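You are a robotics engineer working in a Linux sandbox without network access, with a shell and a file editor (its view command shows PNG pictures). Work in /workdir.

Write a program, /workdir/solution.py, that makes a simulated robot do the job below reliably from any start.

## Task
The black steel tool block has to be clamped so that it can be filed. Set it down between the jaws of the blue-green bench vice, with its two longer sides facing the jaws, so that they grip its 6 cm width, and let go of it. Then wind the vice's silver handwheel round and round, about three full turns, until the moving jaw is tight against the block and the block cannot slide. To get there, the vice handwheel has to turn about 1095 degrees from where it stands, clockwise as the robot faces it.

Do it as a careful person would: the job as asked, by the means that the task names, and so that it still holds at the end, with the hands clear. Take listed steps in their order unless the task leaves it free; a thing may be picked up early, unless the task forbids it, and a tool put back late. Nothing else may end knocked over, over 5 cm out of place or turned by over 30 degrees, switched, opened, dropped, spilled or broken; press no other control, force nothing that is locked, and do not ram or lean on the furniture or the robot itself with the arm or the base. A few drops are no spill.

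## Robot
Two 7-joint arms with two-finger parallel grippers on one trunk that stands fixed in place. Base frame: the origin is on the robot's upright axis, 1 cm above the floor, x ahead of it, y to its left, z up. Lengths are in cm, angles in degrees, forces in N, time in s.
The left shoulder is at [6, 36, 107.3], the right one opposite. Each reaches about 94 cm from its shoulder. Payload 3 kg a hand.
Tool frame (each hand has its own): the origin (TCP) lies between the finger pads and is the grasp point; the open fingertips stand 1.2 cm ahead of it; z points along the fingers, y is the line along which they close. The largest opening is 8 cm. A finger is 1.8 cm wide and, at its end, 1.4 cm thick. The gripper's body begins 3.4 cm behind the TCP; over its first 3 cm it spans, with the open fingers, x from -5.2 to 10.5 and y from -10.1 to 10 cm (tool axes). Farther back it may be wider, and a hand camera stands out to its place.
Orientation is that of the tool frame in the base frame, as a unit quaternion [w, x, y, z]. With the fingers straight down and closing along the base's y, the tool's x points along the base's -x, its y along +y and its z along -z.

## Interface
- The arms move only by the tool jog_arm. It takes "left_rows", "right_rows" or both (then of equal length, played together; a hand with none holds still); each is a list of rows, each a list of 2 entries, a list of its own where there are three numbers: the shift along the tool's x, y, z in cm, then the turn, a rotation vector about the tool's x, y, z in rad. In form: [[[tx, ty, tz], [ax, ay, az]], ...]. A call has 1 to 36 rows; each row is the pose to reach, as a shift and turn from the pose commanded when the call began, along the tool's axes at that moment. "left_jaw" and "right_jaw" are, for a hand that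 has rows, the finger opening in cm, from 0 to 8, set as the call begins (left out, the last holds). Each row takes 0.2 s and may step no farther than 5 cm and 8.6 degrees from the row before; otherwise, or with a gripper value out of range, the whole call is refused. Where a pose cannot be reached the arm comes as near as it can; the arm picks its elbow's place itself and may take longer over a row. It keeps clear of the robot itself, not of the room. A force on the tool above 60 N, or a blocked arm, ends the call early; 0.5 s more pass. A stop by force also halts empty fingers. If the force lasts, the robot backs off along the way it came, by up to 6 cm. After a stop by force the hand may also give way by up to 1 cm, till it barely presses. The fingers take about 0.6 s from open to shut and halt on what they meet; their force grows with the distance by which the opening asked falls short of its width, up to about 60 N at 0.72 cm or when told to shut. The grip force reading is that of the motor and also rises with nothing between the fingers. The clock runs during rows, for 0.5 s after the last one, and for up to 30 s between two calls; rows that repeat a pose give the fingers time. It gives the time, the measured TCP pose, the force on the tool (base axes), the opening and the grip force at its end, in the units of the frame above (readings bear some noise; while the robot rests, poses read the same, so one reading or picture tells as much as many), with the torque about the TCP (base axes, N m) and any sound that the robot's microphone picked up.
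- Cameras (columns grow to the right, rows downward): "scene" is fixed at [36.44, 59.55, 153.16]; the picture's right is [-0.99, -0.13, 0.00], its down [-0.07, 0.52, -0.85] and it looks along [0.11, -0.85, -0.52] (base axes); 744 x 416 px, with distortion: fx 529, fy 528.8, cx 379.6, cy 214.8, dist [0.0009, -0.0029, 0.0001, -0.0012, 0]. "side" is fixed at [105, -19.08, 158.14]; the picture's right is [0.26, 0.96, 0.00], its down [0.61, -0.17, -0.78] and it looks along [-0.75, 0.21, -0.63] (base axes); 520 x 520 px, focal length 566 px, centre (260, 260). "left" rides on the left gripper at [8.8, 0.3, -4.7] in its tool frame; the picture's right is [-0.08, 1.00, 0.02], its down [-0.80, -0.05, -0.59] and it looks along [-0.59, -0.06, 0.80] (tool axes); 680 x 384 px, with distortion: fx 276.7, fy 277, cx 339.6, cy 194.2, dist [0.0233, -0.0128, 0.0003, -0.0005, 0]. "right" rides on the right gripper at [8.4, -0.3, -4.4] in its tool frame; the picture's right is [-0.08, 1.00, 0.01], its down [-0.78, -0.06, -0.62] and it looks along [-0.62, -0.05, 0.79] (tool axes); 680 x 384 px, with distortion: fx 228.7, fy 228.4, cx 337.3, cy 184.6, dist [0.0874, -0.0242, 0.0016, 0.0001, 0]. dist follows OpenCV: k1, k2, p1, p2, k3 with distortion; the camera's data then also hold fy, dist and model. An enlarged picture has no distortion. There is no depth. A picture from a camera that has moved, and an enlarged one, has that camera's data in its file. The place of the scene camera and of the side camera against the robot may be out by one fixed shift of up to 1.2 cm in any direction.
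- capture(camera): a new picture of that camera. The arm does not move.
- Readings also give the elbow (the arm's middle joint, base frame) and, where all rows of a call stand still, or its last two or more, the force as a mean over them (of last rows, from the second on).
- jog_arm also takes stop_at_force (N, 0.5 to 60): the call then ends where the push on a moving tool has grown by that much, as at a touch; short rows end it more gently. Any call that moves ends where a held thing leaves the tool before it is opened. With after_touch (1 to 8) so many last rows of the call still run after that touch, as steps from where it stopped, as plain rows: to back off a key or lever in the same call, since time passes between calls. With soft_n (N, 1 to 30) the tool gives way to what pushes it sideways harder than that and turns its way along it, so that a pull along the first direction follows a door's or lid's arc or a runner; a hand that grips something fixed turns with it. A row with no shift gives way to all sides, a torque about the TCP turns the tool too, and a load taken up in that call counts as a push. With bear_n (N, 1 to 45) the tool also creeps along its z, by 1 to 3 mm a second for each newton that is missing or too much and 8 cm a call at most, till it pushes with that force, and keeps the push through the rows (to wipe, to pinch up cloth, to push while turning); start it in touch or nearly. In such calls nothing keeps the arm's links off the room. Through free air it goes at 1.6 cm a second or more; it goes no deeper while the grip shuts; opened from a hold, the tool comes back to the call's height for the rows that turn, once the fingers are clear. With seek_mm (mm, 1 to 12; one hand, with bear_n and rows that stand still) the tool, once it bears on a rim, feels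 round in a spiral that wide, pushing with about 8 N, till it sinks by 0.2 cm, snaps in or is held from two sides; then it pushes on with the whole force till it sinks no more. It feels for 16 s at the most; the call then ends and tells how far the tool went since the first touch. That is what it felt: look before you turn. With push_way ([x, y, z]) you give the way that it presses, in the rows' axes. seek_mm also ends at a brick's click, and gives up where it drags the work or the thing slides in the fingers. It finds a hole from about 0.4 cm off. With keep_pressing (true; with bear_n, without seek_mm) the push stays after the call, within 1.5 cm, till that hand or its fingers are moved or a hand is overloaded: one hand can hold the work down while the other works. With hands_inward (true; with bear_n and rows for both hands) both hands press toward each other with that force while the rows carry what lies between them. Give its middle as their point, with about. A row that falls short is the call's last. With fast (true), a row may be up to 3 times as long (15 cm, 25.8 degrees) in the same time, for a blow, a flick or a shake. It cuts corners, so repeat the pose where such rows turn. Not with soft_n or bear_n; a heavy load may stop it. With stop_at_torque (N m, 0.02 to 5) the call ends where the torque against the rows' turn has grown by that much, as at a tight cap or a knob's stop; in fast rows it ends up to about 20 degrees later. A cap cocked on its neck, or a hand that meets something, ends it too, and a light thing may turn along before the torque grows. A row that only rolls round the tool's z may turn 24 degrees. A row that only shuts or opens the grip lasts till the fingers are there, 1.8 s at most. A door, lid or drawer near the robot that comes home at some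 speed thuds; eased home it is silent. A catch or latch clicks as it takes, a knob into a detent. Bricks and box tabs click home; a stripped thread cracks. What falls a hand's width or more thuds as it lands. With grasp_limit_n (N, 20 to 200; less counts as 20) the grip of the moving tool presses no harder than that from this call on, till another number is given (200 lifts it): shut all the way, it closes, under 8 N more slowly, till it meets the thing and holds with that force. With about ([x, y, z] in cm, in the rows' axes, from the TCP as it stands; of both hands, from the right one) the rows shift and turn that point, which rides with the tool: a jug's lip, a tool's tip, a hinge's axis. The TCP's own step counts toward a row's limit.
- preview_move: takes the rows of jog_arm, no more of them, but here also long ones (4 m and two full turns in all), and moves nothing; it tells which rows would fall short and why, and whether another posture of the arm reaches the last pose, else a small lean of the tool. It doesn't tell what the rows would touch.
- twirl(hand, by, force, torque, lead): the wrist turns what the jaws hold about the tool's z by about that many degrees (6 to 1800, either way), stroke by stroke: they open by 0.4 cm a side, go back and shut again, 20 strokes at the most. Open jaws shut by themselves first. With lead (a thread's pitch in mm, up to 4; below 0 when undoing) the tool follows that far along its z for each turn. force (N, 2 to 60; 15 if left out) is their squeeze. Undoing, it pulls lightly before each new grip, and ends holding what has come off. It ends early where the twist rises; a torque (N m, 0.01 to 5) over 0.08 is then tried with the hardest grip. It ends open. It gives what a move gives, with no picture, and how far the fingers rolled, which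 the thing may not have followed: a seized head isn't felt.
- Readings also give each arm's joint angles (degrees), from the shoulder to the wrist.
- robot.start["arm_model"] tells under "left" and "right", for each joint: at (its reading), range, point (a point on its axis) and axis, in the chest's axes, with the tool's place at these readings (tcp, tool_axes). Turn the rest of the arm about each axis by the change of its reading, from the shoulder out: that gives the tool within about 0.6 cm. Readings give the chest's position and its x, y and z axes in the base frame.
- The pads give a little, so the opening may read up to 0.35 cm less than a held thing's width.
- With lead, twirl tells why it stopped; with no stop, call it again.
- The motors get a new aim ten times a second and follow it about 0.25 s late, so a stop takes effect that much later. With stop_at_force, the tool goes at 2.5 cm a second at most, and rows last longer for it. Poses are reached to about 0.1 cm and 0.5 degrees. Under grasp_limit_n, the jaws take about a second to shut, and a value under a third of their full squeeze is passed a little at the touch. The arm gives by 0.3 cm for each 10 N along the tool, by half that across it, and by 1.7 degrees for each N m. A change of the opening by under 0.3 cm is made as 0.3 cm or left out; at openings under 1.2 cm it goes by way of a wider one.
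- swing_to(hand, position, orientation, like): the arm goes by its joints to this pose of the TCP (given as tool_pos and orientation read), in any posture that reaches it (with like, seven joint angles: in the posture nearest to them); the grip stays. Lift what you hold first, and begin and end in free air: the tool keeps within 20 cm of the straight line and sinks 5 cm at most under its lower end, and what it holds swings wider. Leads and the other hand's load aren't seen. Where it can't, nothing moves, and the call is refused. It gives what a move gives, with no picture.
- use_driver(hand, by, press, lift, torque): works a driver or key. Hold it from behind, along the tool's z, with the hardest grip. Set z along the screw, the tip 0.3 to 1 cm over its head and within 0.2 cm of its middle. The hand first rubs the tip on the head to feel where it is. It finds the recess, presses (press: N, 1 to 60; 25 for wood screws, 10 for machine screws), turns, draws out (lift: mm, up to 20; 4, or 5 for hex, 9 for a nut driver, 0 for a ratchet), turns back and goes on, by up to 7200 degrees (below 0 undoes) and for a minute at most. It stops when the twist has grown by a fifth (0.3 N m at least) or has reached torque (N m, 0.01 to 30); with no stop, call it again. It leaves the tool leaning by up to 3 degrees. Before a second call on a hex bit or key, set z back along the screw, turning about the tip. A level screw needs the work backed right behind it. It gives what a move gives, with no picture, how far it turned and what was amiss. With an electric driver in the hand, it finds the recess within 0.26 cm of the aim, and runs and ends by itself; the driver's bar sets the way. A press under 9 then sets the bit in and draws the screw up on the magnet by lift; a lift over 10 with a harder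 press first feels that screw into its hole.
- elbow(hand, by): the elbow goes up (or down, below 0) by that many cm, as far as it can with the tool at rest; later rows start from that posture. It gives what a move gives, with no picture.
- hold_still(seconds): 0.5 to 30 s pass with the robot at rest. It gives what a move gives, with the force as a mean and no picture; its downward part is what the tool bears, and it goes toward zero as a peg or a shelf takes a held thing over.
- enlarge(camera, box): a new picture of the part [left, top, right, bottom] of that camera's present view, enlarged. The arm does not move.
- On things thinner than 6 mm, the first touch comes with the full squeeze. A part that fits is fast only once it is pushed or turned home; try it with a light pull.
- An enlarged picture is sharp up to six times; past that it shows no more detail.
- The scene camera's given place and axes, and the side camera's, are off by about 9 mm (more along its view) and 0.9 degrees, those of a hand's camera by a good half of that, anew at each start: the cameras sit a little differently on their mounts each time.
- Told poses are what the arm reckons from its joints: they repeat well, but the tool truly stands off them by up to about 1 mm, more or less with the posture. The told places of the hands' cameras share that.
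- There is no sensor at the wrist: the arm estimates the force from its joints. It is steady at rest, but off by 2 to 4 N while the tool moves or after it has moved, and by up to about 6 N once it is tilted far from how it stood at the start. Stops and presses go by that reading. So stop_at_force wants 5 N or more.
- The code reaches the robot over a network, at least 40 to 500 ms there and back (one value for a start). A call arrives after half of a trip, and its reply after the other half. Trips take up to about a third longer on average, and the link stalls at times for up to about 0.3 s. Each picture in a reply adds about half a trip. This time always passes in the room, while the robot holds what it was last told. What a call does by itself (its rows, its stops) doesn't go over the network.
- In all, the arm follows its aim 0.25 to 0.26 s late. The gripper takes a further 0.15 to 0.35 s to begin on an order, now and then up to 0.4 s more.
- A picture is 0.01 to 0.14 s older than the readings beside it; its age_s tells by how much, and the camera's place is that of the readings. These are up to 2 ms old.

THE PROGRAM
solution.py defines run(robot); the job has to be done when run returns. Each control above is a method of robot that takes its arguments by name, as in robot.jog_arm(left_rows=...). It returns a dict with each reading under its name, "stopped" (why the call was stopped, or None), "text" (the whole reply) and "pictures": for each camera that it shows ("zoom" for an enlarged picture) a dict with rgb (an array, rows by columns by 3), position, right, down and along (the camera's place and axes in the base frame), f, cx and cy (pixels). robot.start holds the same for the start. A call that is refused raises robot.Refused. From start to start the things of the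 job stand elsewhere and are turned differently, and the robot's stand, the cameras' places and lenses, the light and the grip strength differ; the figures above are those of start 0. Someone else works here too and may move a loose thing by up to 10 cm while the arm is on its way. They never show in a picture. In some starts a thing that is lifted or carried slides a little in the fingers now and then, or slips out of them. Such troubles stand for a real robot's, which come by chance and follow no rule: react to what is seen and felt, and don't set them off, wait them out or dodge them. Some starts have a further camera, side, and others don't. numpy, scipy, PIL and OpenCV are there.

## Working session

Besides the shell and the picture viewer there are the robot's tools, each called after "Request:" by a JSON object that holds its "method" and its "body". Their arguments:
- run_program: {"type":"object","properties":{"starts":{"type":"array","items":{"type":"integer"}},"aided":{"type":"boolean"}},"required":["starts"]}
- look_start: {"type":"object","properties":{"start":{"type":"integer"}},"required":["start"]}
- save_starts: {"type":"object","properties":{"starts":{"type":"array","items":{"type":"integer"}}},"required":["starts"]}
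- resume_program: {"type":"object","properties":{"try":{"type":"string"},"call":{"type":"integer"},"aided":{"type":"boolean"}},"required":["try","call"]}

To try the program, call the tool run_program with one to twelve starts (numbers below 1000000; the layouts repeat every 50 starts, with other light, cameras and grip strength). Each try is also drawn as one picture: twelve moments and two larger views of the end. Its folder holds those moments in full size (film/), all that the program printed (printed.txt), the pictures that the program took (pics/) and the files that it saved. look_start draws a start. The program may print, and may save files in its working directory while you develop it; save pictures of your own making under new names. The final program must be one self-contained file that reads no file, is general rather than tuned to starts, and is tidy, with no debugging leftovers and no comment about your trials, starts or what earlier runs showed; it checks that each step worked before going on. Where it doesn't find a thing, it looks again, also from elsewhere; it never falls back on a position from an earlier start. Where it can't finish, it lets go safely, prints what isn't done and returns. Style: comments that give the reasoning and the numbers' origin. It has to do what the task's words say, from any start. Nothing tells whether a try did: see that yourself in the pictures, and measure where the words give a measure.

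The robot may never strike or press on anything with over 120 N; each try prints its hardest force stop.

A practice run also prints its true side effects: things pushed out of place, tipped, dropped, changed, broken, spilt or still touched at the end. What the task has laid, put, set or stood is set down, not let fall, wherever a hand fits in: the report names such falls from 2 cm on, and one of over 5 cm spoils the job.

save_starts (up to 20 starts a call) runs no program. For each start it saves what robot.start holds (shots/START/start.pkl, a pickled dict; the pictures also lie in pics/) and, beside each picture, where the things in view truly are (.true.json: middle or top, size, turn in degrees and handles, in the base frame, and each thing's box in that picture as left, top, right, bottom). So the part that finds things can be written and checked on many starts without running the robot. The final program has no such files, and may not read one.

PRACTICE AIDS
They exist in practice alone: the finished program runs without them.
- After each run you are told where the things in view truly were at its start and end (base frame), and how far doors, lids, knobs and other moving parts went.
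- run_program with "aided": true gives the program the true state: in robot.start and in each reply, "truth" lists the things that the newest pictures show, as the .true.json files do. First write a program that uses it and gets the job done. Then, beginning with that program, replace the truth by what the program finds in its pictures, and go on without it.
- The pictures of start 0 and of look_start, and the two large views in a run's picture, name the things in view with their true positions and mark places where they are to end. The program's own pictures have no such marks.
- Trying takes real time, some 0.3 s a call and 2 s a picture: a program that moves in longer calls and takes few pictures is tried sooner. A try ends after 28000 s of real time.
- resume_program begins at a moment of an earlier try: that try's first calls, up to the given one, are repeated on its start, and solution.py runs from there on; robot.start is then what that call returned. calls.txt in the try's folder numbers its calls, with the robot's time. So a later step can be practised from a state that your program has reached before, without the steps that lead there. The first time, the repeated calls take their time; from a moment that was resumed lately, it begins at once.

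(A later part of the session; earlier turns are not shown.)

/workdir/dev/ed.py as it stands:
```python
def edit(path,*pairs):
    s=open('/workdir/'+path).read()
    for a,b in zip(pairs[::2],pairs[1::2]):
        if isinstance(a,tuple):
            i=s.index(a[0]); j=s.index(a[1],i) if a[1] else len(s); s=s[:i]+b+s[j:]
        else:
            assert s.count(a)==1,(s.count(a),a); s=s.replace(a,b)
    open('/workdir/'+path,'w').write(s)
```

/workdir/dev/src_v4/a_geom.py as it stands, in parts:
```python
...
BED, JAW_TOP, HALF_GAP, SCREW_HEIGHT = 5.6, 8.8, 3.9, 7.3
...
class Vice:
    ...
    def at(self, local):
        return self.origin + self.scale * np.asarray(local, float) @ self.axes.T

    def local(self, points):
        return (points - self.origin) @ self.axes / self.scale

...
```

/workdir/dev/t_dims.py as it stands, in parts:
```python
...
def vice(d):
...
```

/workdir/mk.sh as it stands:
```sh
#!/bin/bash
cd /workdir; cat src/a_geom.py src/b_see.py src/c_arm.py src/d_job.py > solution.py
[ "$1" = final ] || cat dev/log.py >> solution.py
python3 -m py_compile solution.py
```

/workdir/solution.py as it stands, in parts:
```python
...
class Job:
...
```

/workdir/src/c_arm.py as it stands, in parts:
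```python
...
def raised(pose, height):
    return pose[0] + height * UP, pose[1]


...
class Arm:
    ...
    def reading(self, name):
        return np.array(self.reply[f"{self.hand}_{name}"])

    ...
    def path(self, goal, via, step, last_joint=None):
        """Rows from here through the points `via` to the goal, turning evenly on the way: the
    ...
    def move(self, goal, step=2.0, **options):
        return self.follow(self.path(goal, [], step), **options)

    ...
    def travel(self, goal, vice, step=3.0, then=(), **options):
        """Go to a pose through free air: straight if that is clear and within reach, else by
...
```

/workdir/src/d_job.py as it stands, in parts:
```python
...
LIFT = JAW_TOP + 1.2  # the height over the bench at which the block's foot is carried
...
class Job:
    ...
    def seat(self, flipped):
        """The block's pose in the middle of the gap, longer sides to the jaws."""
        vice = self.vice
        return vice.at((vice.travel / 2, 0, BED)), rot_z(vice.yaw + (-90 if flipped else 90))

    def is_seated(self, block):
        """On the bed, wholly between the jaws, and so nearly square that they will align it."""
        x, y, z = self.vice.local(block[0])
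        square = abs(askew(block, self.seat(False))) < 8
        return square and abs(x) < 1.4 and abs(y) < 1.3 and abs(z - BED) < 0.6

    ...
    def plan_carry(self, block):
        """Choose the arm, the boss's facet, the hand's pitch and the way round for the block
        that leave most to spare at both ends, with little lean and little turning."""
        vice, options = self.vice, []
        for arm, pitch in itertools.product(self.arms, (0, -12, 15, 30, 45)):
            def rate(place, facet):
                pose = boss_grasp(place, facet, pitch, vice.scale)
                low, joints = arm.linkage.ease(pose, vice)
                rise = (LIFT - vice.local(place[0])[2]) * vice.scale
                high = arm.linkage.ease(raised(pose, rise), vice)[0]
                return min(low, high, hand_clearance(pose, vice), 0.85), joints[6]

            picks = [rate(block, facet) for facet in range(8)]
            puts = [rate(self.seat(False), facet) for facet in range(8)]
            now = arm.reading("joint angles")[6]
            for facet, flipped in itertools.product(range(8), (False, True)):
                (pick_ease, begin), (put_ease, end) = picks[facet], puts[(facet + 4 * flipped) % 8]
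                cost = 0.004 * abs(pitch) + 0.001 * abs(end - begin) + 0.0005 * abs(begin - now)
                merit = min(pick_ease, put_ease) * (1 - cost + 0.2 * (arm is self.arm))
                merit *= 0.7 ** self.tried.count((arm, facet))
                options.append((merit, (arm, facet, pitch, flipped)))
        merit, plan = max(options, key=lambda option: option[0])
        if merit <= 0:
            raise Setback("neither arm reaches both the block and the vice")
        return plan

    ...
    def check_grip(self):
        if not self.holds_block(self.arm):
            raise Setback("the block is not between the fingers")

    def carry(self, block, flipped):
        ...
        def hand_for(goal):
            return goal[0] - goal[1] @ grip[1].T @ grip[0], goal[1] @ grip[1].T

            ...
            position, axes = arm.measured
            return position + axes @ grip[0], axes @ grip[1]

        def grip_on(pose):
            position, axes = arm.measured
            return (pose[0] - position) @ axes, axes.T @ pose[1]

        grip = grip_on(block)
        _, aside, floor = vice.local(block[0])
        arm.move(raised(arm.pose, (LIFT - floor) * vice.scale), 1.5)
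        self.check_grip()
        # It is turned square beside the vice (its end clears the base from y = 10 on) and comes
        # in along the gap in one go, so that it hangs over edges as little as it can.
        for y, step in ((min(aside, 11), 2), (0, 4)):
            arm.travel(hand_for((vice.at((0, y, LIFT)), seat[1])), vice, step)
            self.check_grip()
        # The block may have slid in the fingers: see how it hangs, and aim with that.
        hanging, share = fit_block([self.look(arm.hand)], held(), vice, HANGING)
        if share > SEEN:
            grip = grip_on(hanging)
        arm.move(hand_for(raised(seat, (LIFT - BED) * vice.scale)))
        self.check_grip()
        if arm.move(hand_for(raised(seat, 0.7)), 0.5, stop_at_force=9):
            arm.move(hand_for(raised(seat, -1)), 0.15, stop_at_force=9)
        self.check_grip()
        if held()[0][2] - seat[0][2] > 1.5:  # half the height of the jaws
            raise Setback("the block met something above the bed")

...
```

Request:
{"method": "run_program", "body": {"starts": [85,86,87,88,89,110,114,118,121,129]}}

```text
start 85: the program ran to its end; ended at 305 s after 187 calls; force stops 0; side effects: none; picture: runs/036_start85/film.png
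truly, at the start (base frame, cm): tool block middle [69.8, 8.1, 90.6], turned 39.0 degrees; vice jaws top [69.6, -18.3, 93.2], turned -94.0 degrees; vice handwheel middle [54.0, -17.3, 95.4], turned to -0.0 degrees (shut 0.0, open 360.0); vice jaw middle [63.6, -17.9, 95.0], slid to -0.0 (shut -1.5, open 2.6); oilstone middle [60.8, 10.7, 88.6], turned -105.0 degrees; blast cabinet door middle [56.2, -67.1, 110.6], turned to 0.0 degrees (shut 0.0, open 110.0)
truly, at the end (base frame, cm): tool block middle [70.5, -18.4, 96.3], turned 86.0 degrees; vice jaws top [69.6, -18.3, 93.2], turned -94.0 degrees; vice handwheel middle [54.0, -17.4, 95.4], turned to 1099.9 degrees (shut 0.0, open 360.0); vice jaw middle [65.5, -18.0, 95.0], slid to 1.88 (shut -1.5, open 2.6); oilstone middle [60.8, 10.7, 88.6], turned -105.0 degrees; blast cabinet door middle [56.2, -67.1, 110.6], turned to 0.0 degrees (shut 0.0, open 110.0); wire brush middle [85.7, 9.0, 89.6], turned -99.0 degrees
truly, parts that move: vice handwheel turns from 0 (shut) to 360 (open) degrees: -0 at the start, -0 to 1099.9 on the way, 1099.9 at the end; vice jaw slides from -15 (shut) to 26 (open) mm: -0 at the start, -0 to 18.8 on the way, 18.8 at the end; blast cabinet door turns from 0 (shut) to 110 (open) degrees: 0 at the start, 0 to 0 on the way, 0 at the end; wire wheel brush turns from 0 (shut) to 360 (open) degrees: 0 at the start, 0 to 0 on the way, 0 at the end; wire wheel motor switch turns from 0 (shut) to 90 (open) degrees: -0 at the start, -0 to -0 on the way, -0 at the end
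Looking again, since the right arm did not get through (stopped in row 4 (right hand): the held thing left the tool; the commanded pose is now the measured one).
Looking again, since the block is not between the fingers.
The block is clamped; the handwheel has turned 1100 degrees.

start 86: the program ran to its end; ended at 283 s after 180 calls; force stops 0; side effects: none; picture: runs/036_start86/film.png
truly, at the start (base frame, cm): tool block middle [58.3, 2.1, 84.5], turned 26.0 degrees; vice jaws top [67.8, -8.0, 87.0], turned -89.0 degrees; vice handwheel middle [53.2, -8.2, 89.0], turned to 0.0 degrees (shut 0.0, open 360.0); blast cabinet door middle [59.1, -54.6, 103.3], turned to 0.0 degrees (shut 0.0, open 110.0); vice jaw middle [62.2, -8.1, 88.6], slid to 0.0 (shut -1.4, open 2.4); oilstone middle [64.6, 28.6, 82.7], turned -99.0 degrees
truly, at the end (base frame, cm): tool block middle [68.7, -7.9, 89.9], turned 91.0 degrees; vice jaws top [67.8, -8.0, 87.0], turned -89.0 degrees; vice handwheel middle [53.2, -8.4, 89.0], turned to 1101.5 degrees (shut 0.0, open 360.0); vice jaw middle [64.0, -8.1, 88.6], slid to 1.77 (shut -1.4, open 2.4); rusty hub middle [90.0, 0.8, 84.2], turned -179.0 degrees; wire brush middle [79.0, 22.1, 83.5], turned -126.0 degrees; blast cabinet door middle [59.1, -54.6, 103.3], turned to 0.0 degrees (shut 0.0, open 110.0); rusty hub middle [91.1, 10.4, 84.2], turned 57.0 degrees; to blast tray middle [91.3, 10.4, 82.8], turned -95.0 degrees
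truly, parts that move: vice handwheel turns from 0 (shut) to 360 (open) degrees: 0 at the start, 0 to 1101.6 on the way, 1101.5 at the end; blast cabinet door turns from 0 (shut) to 110 (open) degrees: 0 at the start, 0 to 0 on the way, 0 at the end; vice jaw slides from -14 (shut) to 24 (open) mm: 0 at the start, 0 to 17.7 on the way, 17.7 at the end; finishing bench right drawer slides from 0 (shut) to 358 (open) mm: 0 at the start, 0 to 0 on the way, 0 at the end; wire wheel brush turns from 0 (shut) to 360 (open) degrees: 0 at the start, 0 to 0 on the way, 0 at the end
Looking again, since the block is not between the fingers.
The block is clamped; the handwheel has turned 1102 degrees.

start 87: the program ran to its end; ended at 358 s after 217 calls; force stops 0; side effects: none; picture: runs/036_start87/film.png
truly, at the start (base frame, cm): tool block middle [62.2, 2.1, 92.2], turned 0.0 degrees; vice jaws top [67.2, -10.1, 94.9], turned -88.0 degrees; vice handwheel middle [51.1, -10.7, 97.1], turned to -0.0 degrees (shut 0.0, open 360.0); blast cabinet door middle [58.8, -61.4, 112.7], turned to 0.0 degrees (shut 0.0, open 110.0); oilstone middle [55.8, 20.9, 90.2], turned -42.0 degrees; vice jaw middle [61.1, -10.3, 96.7], slid to -0.0 (shut -1.6, open 2.6)
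truly, at the end (base frame, cm): tool block middle [68.1, -10.1, 98.1], turned 92.0 degrees; vice jaws top [67.2, -10.1, 94.9], turned -88.0 degrees; vice handwheel middle [51.1, -10.8, 97.1], turned to 1099.3 degrees (shut 0.0, open 360.0); vice jaw middle [63.0, -10.3, 96.7], slid to 1.93 (shut -1.6, open 2.6); blast cabinet door middle [58.8, -61.4, 112.7], turned to 0.0 degrees (shut 0.0, open 110.0); oilstone middle [55.8, 20.9, 90.2], turned -42.0 degrees; wire brush middle [79.5, 23.4, 91.1], turned -91.0 degrees
truly, parts that move: vice handwheel turns from 0 (shut) to 360 (open) degrees: -0 at the start, -0.4 to 1099.3 on the way, 1099.3 at the end; blast cabinet door turns from 0 (shut) to 110 (open) degrees: 0 at the start, 0 to 0 on the way, 0 at the end; vice jaw slides from -16 (shut) to 26 (open) mm: -0 at the start, -0 to 19.3 on the way, 19.3 at the end
Looking again, since the right arm did not get through (stopped in row 7 (right hand): the held thing left the tool; the commanded pose is now the measured one).
Looking again, since the block is not between the fingers.
Looking again, since the block is not between the fingers.
Looking again, since the block is not between the fingers.
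The block is clamped; the handwheel has turned 1100 degrees.

start 88: the program ran to its end; ended at 291 s after 155 calls; force stops 0; side effects: none; picture: runs/036_start88/film.png
truly, at the start (base frame, cm): tool block middle [67.3, 5.0, 82.2], turned 10.0 degrees; vice jaws top [71.5, -8.4, 84.6], turned -91.0 degrees; vice handwheel middle [57.4, -8.1, 86.5], turned to -0.0 degrees (shut 0.0, open 360.0); blast cabinet door middle [61.4, -53.0, 100.3], turned to 0.0 degrees (shut 0.0, open 110.0); vice jaw middle [66.1, -8.3, 86.2], slid to -0.0 (shut -1.4, open 2.3); oilstone middle [63.8, 27.1, 80.4], turned -100.0 degrees; wire wheel brush middle [89.5, 37.6, 94.2], turned to 0.0 degrees (shut 0.0, open 360.0); wire brush middle [76.5, 18.3, 81.3], turned -61.0 degrees; burred hub middle [69.5, 46.2, 81.9], turned 121.0 degrees
truly, at the end (base frame, cm): tool block middle [72.3, -8.5, 87.4], turned 89.0 degrees; vice jaws top [71.5, -8.4, 84.6], turned -91.0 degrees; vice handwheel middle [57.4, -8.2, 86.5], turned to 1101.9 degrees (shut 0.0, open 360.0); vice jaw middle [67.8, -8.3, 86.2], slid to 1.7 (shut -1.4, open 2.3); blast cabinet door middle [61.4, -53.0, 100.3], turned to 0.0 degrees (shut 0.0, open 110.0); wire brush middle [76.5, 18.3, 81.3], turned -61.0 degrees; oilstone middle [63.8, 27.1, 80.4], turned -100.0 degrees; rusty hub middle [94.8, 2.0, 81.9], turned -172.0 degrees; finishing bench right drawer middle [78.9, 9.0, 67.7], slid to 0.0 (shut 0.0, open 34.5)
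truly, parts that move: vice handwheel turns from 0 (shut) to 360 (open) degrees: -0 at the start, -0.1 to 1102.4 on the way, 1101.9 at the end; blast cabinet door turns from 0 (shut) to 110 (open) degrees: 0 at the start, 0 to 0 on the way, 0 at the end; vice jaw slides from -14 (shut) to 23 (open) mm: -0 at the start, -0 to 17 on the way, 17 at the end; wire wheel brush turns from 0 (shut) to 360 (open) degrees: 0 at the start, 0 to 0 on the way, 0 at the end; finishing bench right drawer slides from 0 (shut) to 345 (open) mm: 0 at the start, 0 to 0 on the way, 0 at the end
The block is clamped; the handwheel has turned 1102 degrees.

start 89: the program ran to its end; ended at 264 s after 153 calls; force stops 0; side effects: none; picture: runs/036_start89/film.png
truly, at the start (base frame, cm): tool block middle [63.8, 24.9, 95.2], turned -67.0 degrees; vice jaws top [65.0, -4.4, 98.0], turned -87.0 degrees; vice handwheel middle [48.6, -5.3, 100.3], turned to -0.0 degrees (shut 0.0, open 360.0); vice jaw middle [58.7, -4.7, 99.9], slid to -0.0 (shut -1.6, open 2.7); oilstone middle [57.4, 18.4, 93.2], turned -68.0 degrees; blast cabinet door middle [57.2, -56.8, 116.2], turned to 0.0 degrees (shut 0.0, open 110.0)
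truly, at the end (base frame, cm): tool block middle [65.9, -4.4, 101.3], turned -87.0 degrees; vice jaws top [65.0, -4.4, 98.0], turned -87.0 degrees; vice handwheel middle [48.6, -5.4, 100.3], turned to 1099.9 degrees (shut 0.0, open 360.0); vice jaw middle [60.7, -4.6, 99.9], slid to 1.97 (shut -1.6, open 2.7); blast cabinet door middle [57.2, -56.8, 116.2], turned to 0.0 degrees (shut 0.0, open 110.0); oilstone middle [57.4, 18.4, 93.2], turned -68.0 degrees; wire brush middle [78.2, 19.6, 94.2], turned -98.0 degrees
truly, parts that move: vice handwheel turns from 0 (shut) to 360 (open) degrees: -0 at the start, -0 to 1100.2 on the way, 1099.9 at the end; vice jaw slides from -16 (shut) to 27 (open) mm: -0 at the start, -0 to 19.7 on the way, 19.7 at the end; blast cabinet door turns from 0 (shut) to 110 (open) degrees: 0 at the start, 0 to 0 on the way, 0 at the end; wire wheel brush turns from 0 (shut) to 360 (open) degrees: 0 at the start, 0 to 0 on the way, 0 at the end
The block is clamped; the handwheel has turned 1100 degrees.

start 110: the program ran to its end; ended at 273 s after 175 calls; force stops 0; side effects: none; picture: runs/036_start110/film.png
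truly, at the start (base frame, cm): tool block middle [65.4, -1.3, 82.7], turned -23.0 degrees; vice jaws top [67.9, -16.6, 85.2], turned -94.0 degrees; vice handwheel middle [53.7, -15.6, 87.1], turned to 0.0 degrees (shut 0.0, open 360.0); blast cabinet door middle [55.7, -61.0, 101.0], turned to 0.0 degrees (shut 0.0, open 110.0); vice jaw middle [62.5, -16.2, 86.7], slid to 0.0 (shut -1.4, open 2.3); oilstone middle [63.4, 11.8, 80.9], turned -65.0 degrees
truly, at the end (base frame, cm): tool block middle [68.8, -16.6, 88.0], turned -94.0 degrees; vice jaws top [67.9, -16.6, 85.2], turned -94.0 degrees; vice handwheel middle [53.7, -15.7, 87.1], turned to 1101.3 degrees (shut 0.0, open 360.0); vice jaw middle [64.2, -16.3, 86.7], slid to 1.72 (shut -1.4, open 2.3); wire brush middle [75.4, 4.5, 81.8], turned -65.0 degrees; oilstone middle [63.4, 11.8, 80.9], turned -65.0 degrees; blast cabinet door middle [55.7, -61.0, 101.0], turned to 0.0 degrees (shut 0.0, open 110.0); rusty hub middle [92.7, -6.3, 82.4], turned -168.0 degrees; finishing bench right drawer middle [76.1, 0.7, 68.2], slid to 0.0 (shut 0.0, open 34.8); rusty hub middle [92.0, 3.0, 82.4], turned 67.0 degrees
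truly, parts that move: vice handwheel turns from 0 (shut) to 360 (open) degrees: 0 at the start, 0 to 1101.4 on the way, 1101.3 at the end; blast cabinet door turns from 0 (shut) to 110 (open) degrees: 0 at the start, 0 to 0 on the way, 0 at the end; vice jaw slides from -14 (shut) to 23 (open) mm: 0 at the start, 0 to 17.2 on the way, 17.2 at the end; wire wheel brush turns from 0 (shut) to 360 (open) degrees: 0 at the start, 0 to 0 on the way, 0 at the end; finishing bench right drawer slides from 0 (shut) to 348 (open) mm: 0 at the start, 0 to 0 on the way, 0 at the end
The block is clamped; the handwheel has turned 1102 degrees.

start 114: the program ran to its end; ended at 260 s after 164 calls; force stops 0; side effects: none; picture: runs/036_start114/film.png
truly, at the start (base frame, cm): tool block middle [70.4, 14.7, 85.0], turned 153.0 degrees; vice jaws top [74.3, -8.1, 87.5], turned -84.0 degrees; vice handwheel middle [59.7, -9.8, 89.5], turned to -0.0 degrees (shut 0.0, open 360.0); vice jaw middle [68.8, -8.8, 89.1], slid to -0.0 (shut -1.5, open 2.4); blast cabinet door middle [70.2, -55.6, 103.9], turned to 0.0 degrees (shut 0.0, open 110.0); oilstone middle [62.1, 24.2, 83.1], turned -82.0 degrees
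truly, at the end (base frame, cm): tool block middle [75.2, -8.0, 90.4], turned 96.0 degrees; vice jaws top [74.3, -8.1, 87.5], turned -84.0 degrees; vice handwheel middle [59.7, -9.9, 89.5], turned to 1100.7 degrees (shut 0.0, open 360.0); vice jaw middle [70.5, -8.6, 89.1], slid to 1.78 (shut -1.5, open 2.4); blast cabinet door middle [70.2, -55.6, 103.9], turned to 0.0 degrees (shut 0.0, open 110.0); oilstone middle [62.1, 24.2, 83.1], turned -82.0 degrees; wire brush middle [81.1, 22.8, 84.0], turned -103.0 degrees; finishing bench right drawer middle [79.5, 11.0, 69.9], slid to 0.0 (shut 0.0, open 36.0); rusty hub middle [98.1, 4.3, 84.6], turned -168.0 degrees
truly, parts that move: vice handwheel turns from 0 (shut) to 360 (open) degrees: -0 at the start, -0 to 1101 on the way, 1100.7 at the end; vice jaw slides from -15 (shut) to 24 (open) mm: -0 at the start, -0 to 17.8 on the way, 17.8 at the end; blast cabinet door turns from 0 (shut) to 110 (open) degrees: 0 at the start, 0 to 0 on the way, 0 at the end; finishing bench right drawer slides from 0 (shut) to 360 (open) mm: 0 at the start, 0 to 0 on the way, 0 at the end; wire wheel brush turns from 0 (shut) to 360 (open) degrees: 0 at the start, 0 to 0 on the way, 0 at the end
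Looking again, since the block is not where it was.
The block is clamped; the handwheel has turned 1101 degrees.

start 118: the program ran to its end; ended at 311 s after 197 calls; force stops 0; side effects: none; picture: runs/036_start118/film.png
truly, at the start (base frame, cm): tool block middle [73.7, -8.6, 83.9], turned -174.0 degrees; vice jaws top [70.7, -20.7, 86.4], turned -94.0 degrees; vice handwheel middle [56.1, -19.6, 88.4], turned to -0.0 degrees (shut 0.0, open 360.0); oilstone middle [66.0, 1.2, 82.1], turned -122.0 degrees; wire wheel brush middle [91.9, 26.1, 96.5], turned to 0.0 degrees (shut 0.0, open 360.0); blast cabinet door middle [57.8, -66.4, 102.7], turned to 0.0 degrees (shut 0.0, open 110.0); vice jaw middle [65.2, -20.2, 88.1], slid to -0.0 (shut -1.4, open 2.4); wire brush middle [82.5, 9.4, 83.0], turned -81.0 degrees
truly, at the end (base frame, cm): tool block middle [71.6, -20.7, 89.3], turned -94.0 degrees; vice jaws top [70.7, -20.7, 86.4], turned -94.0 degrees; vice handwheel middle [56.1, -19.7, 88.4], turned to 1101.7 degrees (shut 0.0, open 360.0); vice jaw middle [66.9, -20.4, 88.1], slid to 1.77 (shut -1.4, open 2.4); oilstone middle [66.0, 1.2, 82.1], turned -122.0 degrees; wire brush middle [82.5, 9.4, 83.0], turned -81.0 degrees; rusty hub middle [95.0, -11.5, 83.6], turned -170.0 degrees
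truly, parts that move: vice handwheel turns from 0 (shut) to 360 (open) degrees: -0 at the start, -0.5 to 1101.8 on the way, 1101.7 at the end; wire wheel brush turns from 0 (shut) to 360 (open) degrees: 0 at the start, 0 to 0 on the way, 0 at the end; blast cabinet door turns from 0 (shut) to 110 (open) degrees: 0 at the start, 0 to 0 on the way, 0 at the end; vice jaw slides from -14 (shut) to 24 (open) mm: -0 at the start, -0 to 17.7 on the way, 17.7 at the end; finishing bench right drawer slides from 0 (shut) to 359 (open) mm: 0 at the start, 0 to 0 on the way, 0 at the end
Looking again, since the right arm has no clear way to [ 72. -10.  96.].
The block is clamped; the handwheel has turned 1102 degrees.

start 121: the program ran to its end; ended at 289 s after 152 calls; force stops 0; side effects: none; picture: runs/036_start121/film.png
truly, at the start (base frame, cm): tool block middle [62.7, 13.5, 82.9], turned 1.0 degrees; vice jaws top [64.2, -0.2, 85.3], turned -84.0 degrees; vice handwheel middle [50.0, -1.7, 87.3], turned to 0.0 degrees (shut 0.0, open 360.0); wire wheel brush middle [76.3, 48.2, 95.1], turned to 0.0 degrees (shut 0.0, open 360.0); blast cabinet door middle [59.9, -46.2, 101.2], turned to 0.0 degrees (shut 0.0, open 110.0); vice jaw middle [58.8, -0.8, 86.9], slid to 0.0 (shut -1.4, open 2.3); oilstone middle [53.3, 27.6, 81.1], turned -59.0 degrees; wire brush middle [73.5, 29.4, 82.0], turned -81.0 degrees; burred hub middle [55.3, 55.2, 82.6], turned 135.0 degrees; wire wheel motor switch middle [65.4, 60.2, 84.8], turned to -0.0 degrees (shut 0.0, open 90.0)
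truly, at the end (base frame, cm): tool block middle [65.0, -0.1, 88.1], turned -84.0 degrees; vice jaws top [64.2, -0.2, 85.3], turned -84.0 degrees; vice handwheel middle [50.0, -1.8, 87.2], turned to 1101.8 degrees (shut 0.0, open 360.0); vice jaw middle [60.5, -0.6, 86.9], slid to 1.72 (shut -1.4, open 2.3); blast cabinet door middle [59.9, -46.2, 101.2], turned to 0.0 degrees (shut 0.0, open 110.0); oilstone middle [53.3, 27.6, 81.1], turned -59.0 degrees; wire brush middle [73.5, 29.4, 82.0], turned -81.0 degrees; rusty hub middle [87.7, 12.9, 82.6], turned -163.0 degrees; finishing bench right drawer middle [69.3, 18.2, 68.3], slid to 0.0 (shut 0.0, open 34.9); rusty hub middle [86.2, 22.1, 82.6], turned 72.0 degrees
truly, parts that move: vice handwheel turns from 0 (shut) to 360 (open) degrees: 0 at the start, 0 to 1102.6 on the way, 1101.8 at the end; wire wheel brush turns from 0 (shut) to 360 (open) degrees: 0 at the start, 0 to 0 on the way, 0 at the end; blast cabinet door turns from 0 (shut) to 110 (open) degrees: 0 at the start, 0 to 0 on the way, 0 at the end; vice jaw slides from -14 (shut) to 23 (open) mm: 0 at the start, 0 to 17.2 on the way, 17.2 at the end; wire wheel motor switch turns from 0 (shut) to 90 (open) degrees: -0 at the start, -0 to -0 on the way, -0 at the end; finishing bench right drawer slides from 0 (shut) to 349 (open) mm: 0 at the start, 0 to 0 on the way, 0 at the end
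The block is clamped; the handwheel has turned 1102 degrees.

start 129: the program ran to its end; ended at 301 s after 164 calls; force stops 0; side effects: none; picture: runs/036_start129/film.png
truly, at the start (base frame, cm): tool block middle [55.3, 1.7, 82.6], turned 169.0 degrees; vice jaws top [67.9, -9.8, 85.1], turned -85.0 degrees; vice handwheel middle [53.7, -11.0, 87.0], turned to 0.0 degrees (shut 0.0, open 360.0); blast cabinet door middle [62.4, -55.9, 101.0], turned to 0.0 degrees (shut 0.0, open 110.0); wire wheel brush middle [81.3, 38.4, 94.8], turned to 0.0 degrees (shut 0.0, open 360.0); wire brush middle [71.0, 19.6, 81.7], turned -95.0 degrees; oilstone middle [63.8, 22.0, 80.8], turned -81.0 degrees; vice jaw middle [62.5, -10.3, 86.7], slid to 0.0 (shut -1.4, open 2.4)
truly, at the end (base frame, cm): tool block middle [68.8, -9.9, 87.9], turned -85.0 degrees; vice jaws top [67.9, -9.8, 85.1], turned -85.0 degrees; vice handwheel middle [53.7, -11.1, 87.0], turned to 1102.6 degrees (shut 0.0, open 360.0); vice jaw middle [64.2, -10.1, 86.7], slid to 1.73 (shut -1.4, open 2.4); wire brush middle [71.0, 19.6, 81.7], turned -95.0 degrees; rusty hub middle [87.7, -3.0, 82.3], turned -176.0 degrees; oilstone middle [63.8, 22.0, 80.8], turned -81.0 degrees; rusty hub middle [88.2, 6.4, 82.3], turned 60.0 degrees; to blast tray middle [88.4, 6.4, 81.0], turned -91.0 degrees; finishing bench right drawer middle [73.5, 8.6, 68.0], slid to 0.0 (shut 0.0, open 35.0)
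truly, parts that move: vice handwheel turns from 0 (shut) to 360 (open) degrees: 0 at the start, 0 to 1103.2 on the way, 1102.6 at the end; blast cabinet door turns from 0 (shut) to 110 (open) degrees: 0 at the start, 0 to 0 on the way, 0 at the end; wire wheel brush turns from 0 (shut) to 360 (open) degrees: 0 at the start, 0 to 0 on the way, 0 at the end; vice jaw slides from -14 (shut) to 24 (open) mm: 0 at the start, 0 to 17.3 on the way, 17.3 at the end; finishing bench right drawer slides from 0 (shut) to 350 (open) mm: 0 at the start, 0 to 0 on the way, 0 at the end
Looking again, since the block is not where it was.
The block is clamped; the handwheel has turned 1102 degrees.
```

```bash
cd /workdir && ls runs/036_start118 runs/036_start118/film; sed -n 1,70p runs/036_start118/calls.txt | paste -sd';' | cut -c1-1800
```

```text
runs/036_start118:
calls.txt
film
film.png
pics
printed.txt
solution.py

runs/036_start118/film:
00_0s.png
01_26s.png
02_45s.png
03_63s.png
04_86s.png
05_105s.png
06_150s.png
07_180s.png
08_211s.png
09_235s.png
10_277s.png
11_311s.png
1 15.1 s preview_move;2 17.1 s jog_arm;3 17.4 s preview_move;4 20.4 s jog_arm;5 20.6 s capture;6 21.4 s preview_move;7 24.9 s jog_arm;8 25.1 s capture;9 26.0 s preview_move;10 28.6 s jog_arm;11 28.8 s capture;12 29.9 s preview_move;13 34.0 s jog_arm;14 34.1 s capture;15 37.4 s jog_arm;16 37.6 s capture;17 40.2 s jog_arm;18 40.4 s capture;19 41.9 s jog_arm;20 44.0 s jog_arm;21 44.2 s preview_move;22 44.4 s preview_move;23 44.6 s preview_move;24 44.7 s preview_move;25 44.9 s preview_move;26 45.1 s preview_move;27 45.2 s preview_move;28 45.4 s preview_move;29 45.6 s preview_move;30 45.8 s preview_move;31 46.0 s preview_move;32 46.2 s preview_move;33 46.4 s preview_move;34 46.5 s preview_move;35 46.7 s preview_move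;36 46.9 s preview_move;37 47.1 s preview_move;38 47.3 s preview_move;39 47.5 s preview_move;40 47.7 s preview_move;41 47.9 s preview_move;42 48.1 s preview_move;43 48.3 s preview_move;44 48.4 s preview_move;45 49.3 s jog_arm;46 50.2 s jog_arm;47 58.0 s jog_arm;48 59.3 s jog_arm;49 60.5 s jog_arm;50 62.6 s jog_arm;51 62.8 s capture;52 63.1 s capture;53 63.4 s capture;54 63.7 s capture;55 65.0 s preview_move;56 72.2 s jog_arm;57 72.4 s capture;58 75.7 s jog_arm;59 75.8 s capture;60 78.3 s jog_arm;61 78.4 s capture;62 80.4 s jog_arm;63 82.5 s jog_arm;64 82.6 s preview_move;65 85.5 s jog_arm;66 85.7 s preview_move;67 87.4 s jog_arm;68 87.6 s capture;69 88.6 s jog_arm;70 90.9 s jog_arm
```

View /workdir/runs/036_start118/film.png

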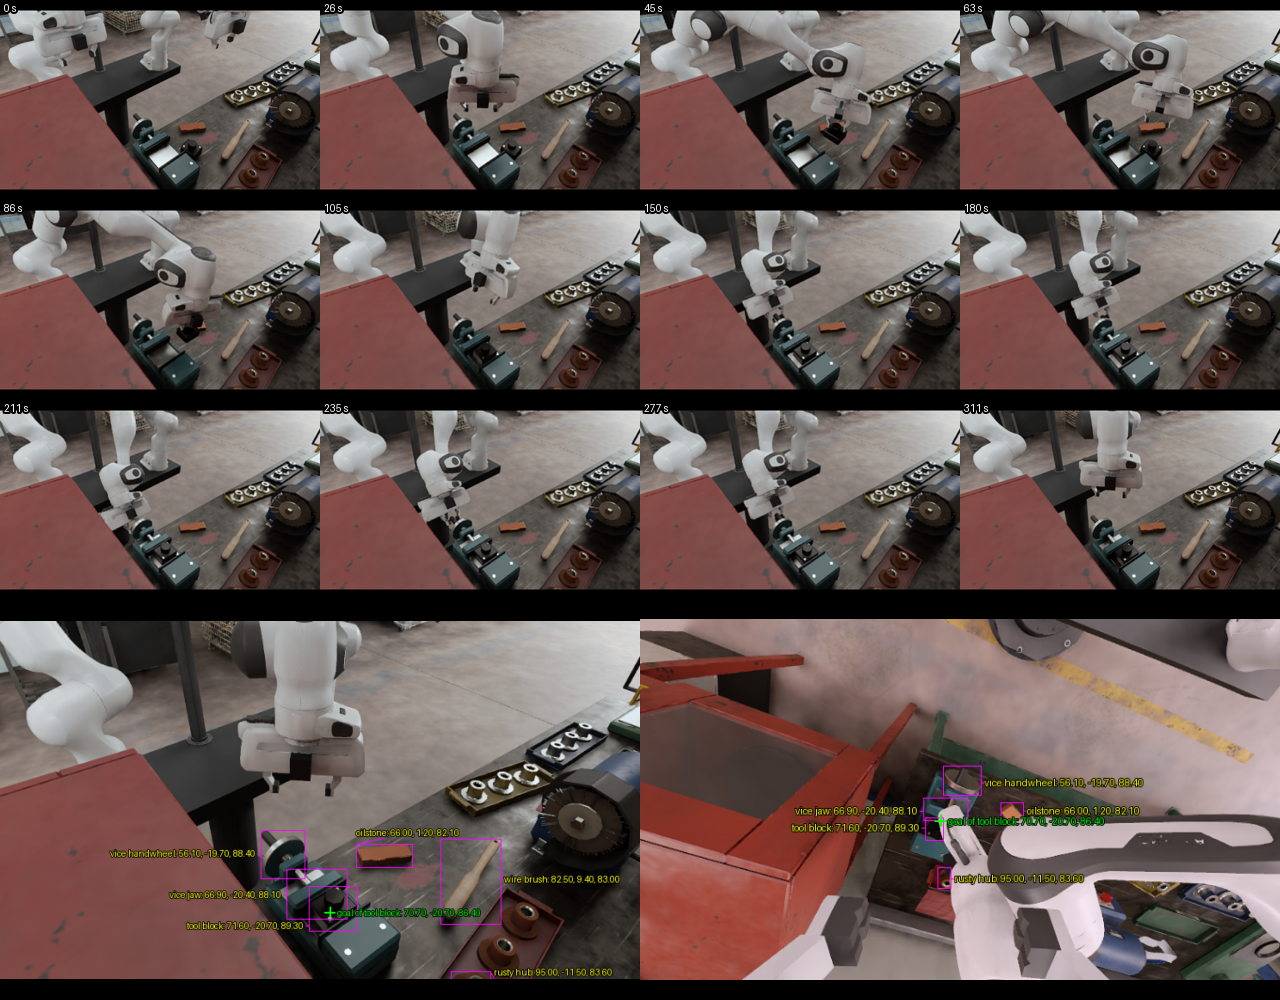

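```bash
cd /workdir && cp solution.py dev/final_036.py && ./mk.sh && cat >> solution.py <<'E'

def _stop(self): raise KeyboardInterrupt
Job.wind = _stop
_r2 = run
def run(robot):
    try: _r2(robot)
    except KeyboardInterrupt: pass
E
```

```text
(no output)
```

Request:
{"method": "run_program", "body": {"starts": [118], "aided": true}}

```text
start 118: the program ran to its end; ended at 96 s after 73 calls; force stops 0; side effects: none; picture: runs/037_start118/film.png
truly, at the start (base frame, cm): tool block middle [73.7, -8.6, 83.9], turned -174.0 degrees; vice jaws top [70.7, -20.7, 86.4], turned -94.0 degrees; vice handwheel middle [56.1, -19.6, 88.4], turned to -0.0 degrees (shut 0.0, open 360.0); oilstone middle [66.0, 1.2, 82.1], turned -122.0 degrees; wire wheel brush middle [91.9, 26.1, 96.5], turned to 0.0 degrees (shut 0.0, open 360.0); blast cabinet door middle [57.8, -66.4, 102.7], turned to 0.0 degrees (shut 0.0, open 110.0); vice jaw middle [65.2, -20.2, 88.1], slid to -0.0 (shut -1.4, open 2.4); wire brush middle [82.5, 9.4, 83.0], turned -81.0 degrees
truly, at the end (base frame, cm): tool block middle [70.8, -20.7, 89.3], turned -94.0 degrees; vice jaws top [70.7, -20.7, 86.4], turned -94.0 degrees; vice handwheel middle [56.1, -19.6, 88.4], turned to -0.0 degrees (shut 0.0, open 360.0); vice jaw middle [65.2, -20.2, 88.1], slid to -0.0 (shut -1.4, open 2.4); oilstone middle [66.0, 1.2, 82.1], turned -122.0 degrees; rusty hub middle [95.0, -11.5, 83.6], turned -170.0 degrees; wire brush middle [82.5, 9.4, 83.0], turned -81.0 degrees; rusty hub middle [94.5, -1.8, 83.6], turned 66.0 degrees; to blast tray middle [94.7, -1.8, 82.2], turned -86.0 degrees; rusty hub middle [93.8, 7.8, 83.6], turned -175.0 degrees
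truly, parts that move: vice handwheel turns from 0 (shut) to 360 (open) degrees: -0 at the start, -0 to -0 on the way, -0 at the end; wire wheel brush turns from 0 (shut) to 360 (open) degrees: 0 at the start, 0 to 0 on the way, 0 at the end; blast cabinet door turns from 0 (shut) to 110 (open) degrees: 0 at the start, 0 to 0 on the way, 0 at the end; vice jaw slides from -14 (shut) to 24 (open) mm: -0 at the start, -0 to -0 on the way, -0 at the end; finishing bench right drawer slides from 0 (shut) to 359 (open) mm: 0 at the start, 0 to 0 on the way, 0 at the end
Looking again, since the right arm has no clear way to [ 72. -10.  96.].
```

```bash
cd /workdir && ./mk.sh final; grep -vE "fit_vice|spot_" runs/037_start118/log.txt | sed -E 's/ \|loc.*//' | cut -c1-330 | awk '/preview/ {n++; if (n>4) next} {print}' | head -50
```

```text
    read_wheel_and_jaw [70.757, -20.638, 80.903, -4.069, 0.974, -0.271, -0.039]
    plan_carry ['right', 6, 30, False]
#2 t14.8 travel<park l n7 p[49.53, 24.39, 127.24] F[-0.1, 1.1, 0.5] w8.0/0.1 q[18, -19, -3, 109, -1, 90, 1]
#4 t18.6 travel<look_at r n11 p[66.25, -21.1, 106.36] F[-0.4, -1.0, 0.2] w8.0/0.1 q[9, 13, 5, 103, -1, 64, -45]
#5 capture look<look_at<survey right TRUE block [73.7, -8.6, 83.9] -174.0 0 wheel -0.0
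#7 t23.2 travel<look_at r n14 p[66.33, -19.64, 106.05] F[-0.9, 0.2, 0.2] w8.0/0.1 q[18, 14, -3, 102, 1, 64, 56]
#8 capture look<look_at<survey right TRUE block [73.7, -8.6, 83.9] -174.0 0 wheel -0.0
#10 t27.7 travel<look_at r n10 p[69.04, -19.61, 106.02] F[0.6, -0.6, 0.9] w8.0/0.1 q[12, 26, 3, 83, -2, 82, 1]
#11 capture look<look_at<survey right TRUE block [73.7, -8.6, 83.9] -174.0 0 wheel -0.0
#13 t32.9 travel<pick_up r n17 p[73.84, -8.49, 96.24] F[-1.7, -0.2, -0.2] w8.0/0.1 q[22, 41, 10, 77, -40, 70, -71]
#14 capture look<look_again<pick_up right TRUE block [73.7, -8.6, 83.9] -174.0 0 wheel -0.0
    fit_block [[[73.6, -8.52, 81.01], 'yaw-173.6 tilt0.0'], 0.78]
#15 t36.4 move<pick_up r n4 p[73.58, -8.5, 90.22] F[-0.2, 0.0, 1.2] w5.8/0.0 q[22, 44, 10, 80, -42, 63, -69]
#16 capture look<look_again<pick_up right TRUE block [73.7, -8.6, 83.9] -174.0 0 wheel -0.0
    fit_block [[[73.54, -8.5, 81.02], 'yaw-173.3 tilt0.0'], 0.79]
#17 t38.9 move<pick_up r n8 p[73.58, -8.43, 86.21] F[-2.2, 0.6, 1.3] w5.8/0.0 q[22, 48, 9, 80, -43, 61, -67]
#18 capture look<look_again<pick_up right TRUE block [73.7, -8.6, 83.9] -174.0 0 wheel -0.0
    fit_block [[[73.53, -8.52, 81.07], 'yaw-173.4 tilt0.0'], 0.78]
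#19 t41.0 grip<pick_up r n1 p[73.57, -8.44, 86.22] F[-2.8, 0.3, 1.8] w3.2/25.8 q[22, 48, 9, 80, -43, 61, -67]
#20 t43.1 move<carry r n7 p[73.51, -8.5, 95.88] F[-0.6, -0.8, -10.2] w3.2/26.0 q[21, 40, 10, 79, -40, 68, -72]
#21 preview can_follow<travel<carry right hand would fall short: row 8, 9, 10, 11, 12, 13 (row 8: the arm is stretched; short by 0.2 cm and 9.0 degrees; no clear posture reaches the last pose from here; it does with the tool turned by [24.0, -14.0, -11.0] degrees about the base axes)
#22 preview can_follow<travel<carry right hand would fall short: row 8, 9, 10, 11, 12, 13 (row 8: the arm is stretched; short by 0.2 cm and 9.0 degrees; no clear posture reaches the last pose from here; it does with the tool turned by [24.0, -14.0, -11.0] degrees about the base axes)
#23 preview can_follow<travel<carry right hand would fall short: row 6, 7, 8, 9, 10, 11, 12, 13 (row 6: the arm is stretched; short by 0.6 cm and 4.0 degrees; no clear posture reaches the last pose from here; it does with the tool turned by [24.0, -14.0, -11.0] degrees about the base axes)
#24 preview can_follow<travel<carry right hand would fall short: row 6, 7, 8, 9, 10, 11, 12, 13 (row 6: the arm is stretched; short by 0.6 cm and 4.0 degrees; no clear posture reaches the last pose from here; it does with the tool turned by [24.0, -14.0, -11.0] degrees about the base axes)
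#45 t48.4 move<let_go r n1 p[73.58, -8.47, 96.62] F[-1.2, 0.1, -9.9] w3.2/26.4 q[21, 39, 10, 79, -40, 68, -72]
#46 t49.3 move<let_go r n1 p[73.58, -8.48, 96.6] F[-1.8, 0.0, -9.7] w3.2/26.1 q[21, 39, 10, 79, -40, 68, -72]
#47 t57.2 move<let_go r n36 p[73.6, -8.47, 86.24] F[-0.3, 0.0, -7.9] w3.2/26.0 q[22, 48, 8, 80, -43, 60, -67]
#48 t58.4 move<let_go r n3 p[73.57, -8.47, 86.24] F[-1.2, 0.3, -8.2] w3.2/25.9 q[22, 48, 8, 80, -43, 60, -67] stopped in row 3 (right hand): the force on the tool changed by as much as was asked; the commanded pose now lies on the row's line, as far along as the tool got
#49 t59.7 grip<let_go r n1 p[73.59, -8.47, 86.26] F[-0.9, -0.5, 0.3] w5.8/0.1 q[22, 48, 8, 80, -43, 60, -67]
#50 t61.8 move<let_go r n7 p[73.57, -8.54, 98.59] F[-1.3, -0.5, -0.5] w5.8/0.1 q[21, 38, 10, 78, -39, 70, -74]
Looking again, since the right arm has no clear way to [ 72. -10.  96.].
#52 capture look<look_round right TRUE block [73.7, -8.6, 83.9] -174.0 0 wheel -0.0
#53 capture look<look_round left TRUE block [73.7, -8.6, 83.9] -174.0 0 wheel -0.0
    plan_carry ['right', 1, 0, True]
#56 t71.2 travel<pick_up r n33 p[73.68, -8.58, 95.99] F[-0.3, 0.4, -0.1] w8.0/0.0 q[37, 41, -20, 78, 15, 64, 119]
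#57 capture look<look_again<pick_up right TRUE block [73.7, -8.6, 83.9] -174.0 0 wheel -0.0
    fit_block [[[73.76, -8.69, 81.11], 'yaw-173.5 tilt0.0'], 0.76]
#58 t74.6 move<pick_up r n3 p[73.76, -8.76, 89.93] F[-0.1, 0.1, -0.1] w5.8/0.0 q[36, 45, -20, 80, 16, 58, 119]
#59 capture look<look_again<pick_up right TRUE block [73.7, -8.6, 83.9] -174.0 0 wheel -0.0
    fit_block [[[73.76, -8.64, 81.19], 'yaw-173.7 tilt0.1'], 0.7]
#60 t77.3 move<pick_up r n8 p[73.76, -8.68, 86.11] F[-0.9, 0.3, 1.1] w5.8/0.1 q[36, 48, -19, 80, 17, 55, 119]
#61 capture look<look_again<pick_up right TRUE block [73.7, -8.6, 83.9] -174.0 0 wheel -0.0
    fit_block [[[73.75, -8.69, 81.16], 'yaw-173.7 tilt0.1'], 0.72]
#62 t79.7 grip<pick_up r n1 p[73.75, -8.71, 86.02] F[-0.5, 1.4, 0.3] w3.2/25.8 q[36, 48, -19, 80, 17, 55, 119]
#63 t81.8 move<carry r n7 p[73.81, -8.71, 95.7] F[0.2, 0.0, -9.9] w3.2/25.8 q[40, 42, -25, 77, 18, 65, 119]
#65 t84.8 travel<carry r n11 p[71.56, -10.03, 95.63] F[-1.4, -1.4, -10.9] w3.2/25.6 q[31, 34, -12, 87, 8, 60, 44]
#67 t86.6 travel<carry r n4 p[70.81, -20.79, 95.55] F[-0.9, 0.5, -9.6] w3.2/26.2 q[25, 28, -13, 98, 8, 55, 35]
#68 capture look<carry right TRUE block [70.8, -20.8, 93.4] -94.0 0 wheel -0.0
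    fit_block [[[70.87, -20.74, 90.68], 'yaw-93.7 tilt0.5'], 0.82]
#69 t87.8 move<carry r n1 p[70.8, -20.71, 95.66] F[-0.7, 0.5, -10.0] w3.2/26.3 q[25, 28, -13, 98, 8, 56, 35]
```

```bash
cd /workdir && python3 - <<'E'
import sys; sys.path.insert(0,'dev')
from ed import edit
edit('src/d_job.py',
'''    def is_seated(self, block):
''',
'''    def gate(self, block, flipped):
        """Where the carried block is turned square: in line with the gap and beside the vice,
        whose base it clears from y = 10 on."""
        aside = min(self.vice.local(block[0])[1], 11)
        return self.vice.at((0, aside, LIFT)), self.seat(flipped)[1]

    def is_seated(self, block):
''',
('''            picks = [rate(block, facet) for facet in range(8)]''', '''                merit *= 0.7 ** self.tried.count((arm, facet))'''),
'''            picks, gates, puts = ([rate(place, facet) for facet in range(8)]
                                  for place in (block, self.gate(block, False), self.seat(False)))
            now = arm.reading("joint angles")[6]
            for facet, flipped in itertools.product(range(8), (False, True)):
                last = (facet + 4 * flipped) % 8
                eases, (begin, _, end) = zip(picks[facet], gates[last], puts[last])
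                cost = 0.004 * abs(pitch) + 0.001 * abs(end - begin) + 0.0005 * abs(begin - now)
                merit = min(eases) * (1 - cost + 0.2 * (arm is self.arm))
''',
"that leave most to spare at both ends, with", "that leave most to spare all the way, with",
('''        _, aside, floor = vice.local(block[0])''', '''        # The block may have slid'''),
'''        over_seat = raised(seat, (LIFT - BED) * vice.scale)
        arm.move(raised(arm.pose, over_seat[0][2] - block[0][2]), 1.5)
        self.check_grip()
        # It comes in along the gap in one go, so that it hangs over edges as little as it can.
        for place, step in ((self.gate(block, flipped), 2), (over_seat, 4)):
            arm.travel(hand_for(place), vice, step)
            self.check_grip()
''',
"arm.move(hand_for(raised(seat, (LIFT - BED) * vice.scale)))", "arm.move(hand_for(over_seat))")
E
./mk.sh final; cat dev/t_plan.py
```

```text
import sys,time;sys.path.insert(0,'.')
from tab import load
exec(''.join(open('src/'+f).read() for f in('a_geom.py','b_see.py','c_arm.py','d_job.py')))
class R: pass
for i in (map(int,sys.argv[1:]) if sys.argv[1:] else range(40)):
    s,T=load(i);j=T['vice jaws'];b=T['tool block'];r=R();r.start=s
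    job=Job(r);job.vice=v=Vice([*j['top'][:2],b['foot_top_z'][0],j['yaw']+90,j['size'][0]/10,0,0])
    blk=(np.r_[b['centre'][:2],b['foot_top_z'][0]],rot_z(b['yaw']));t=time.time()
    def pl(blk):
        try: a,f,p,fl=job.plan_carry(blk)
        except Setback: return 'FAIL'
        e=[a.linkage.ease(raised(boss_grasp(x,f,p,v.scale),h),v) for x,h in((blk,10),(job.seat(fl),4))]
        return f"{a.hand[0]} p{p} e{e[0][0]:.2f},{e[1][0]:.2f} j7 {e[0][1][6]:.0f},{e[1][1][6]:.0f} c{hand_clearance(boss_grasp(blk,f,p,v.scale),v):.1f}"
    w=job.plan_winding()
    print(i,pl(blk),'| moved',pl((blk[0]+[5,8,0],blk[1])),'|',[(a.hand[0],x,y) for a,x,y in w[:2]],round(time.time()-t))
```

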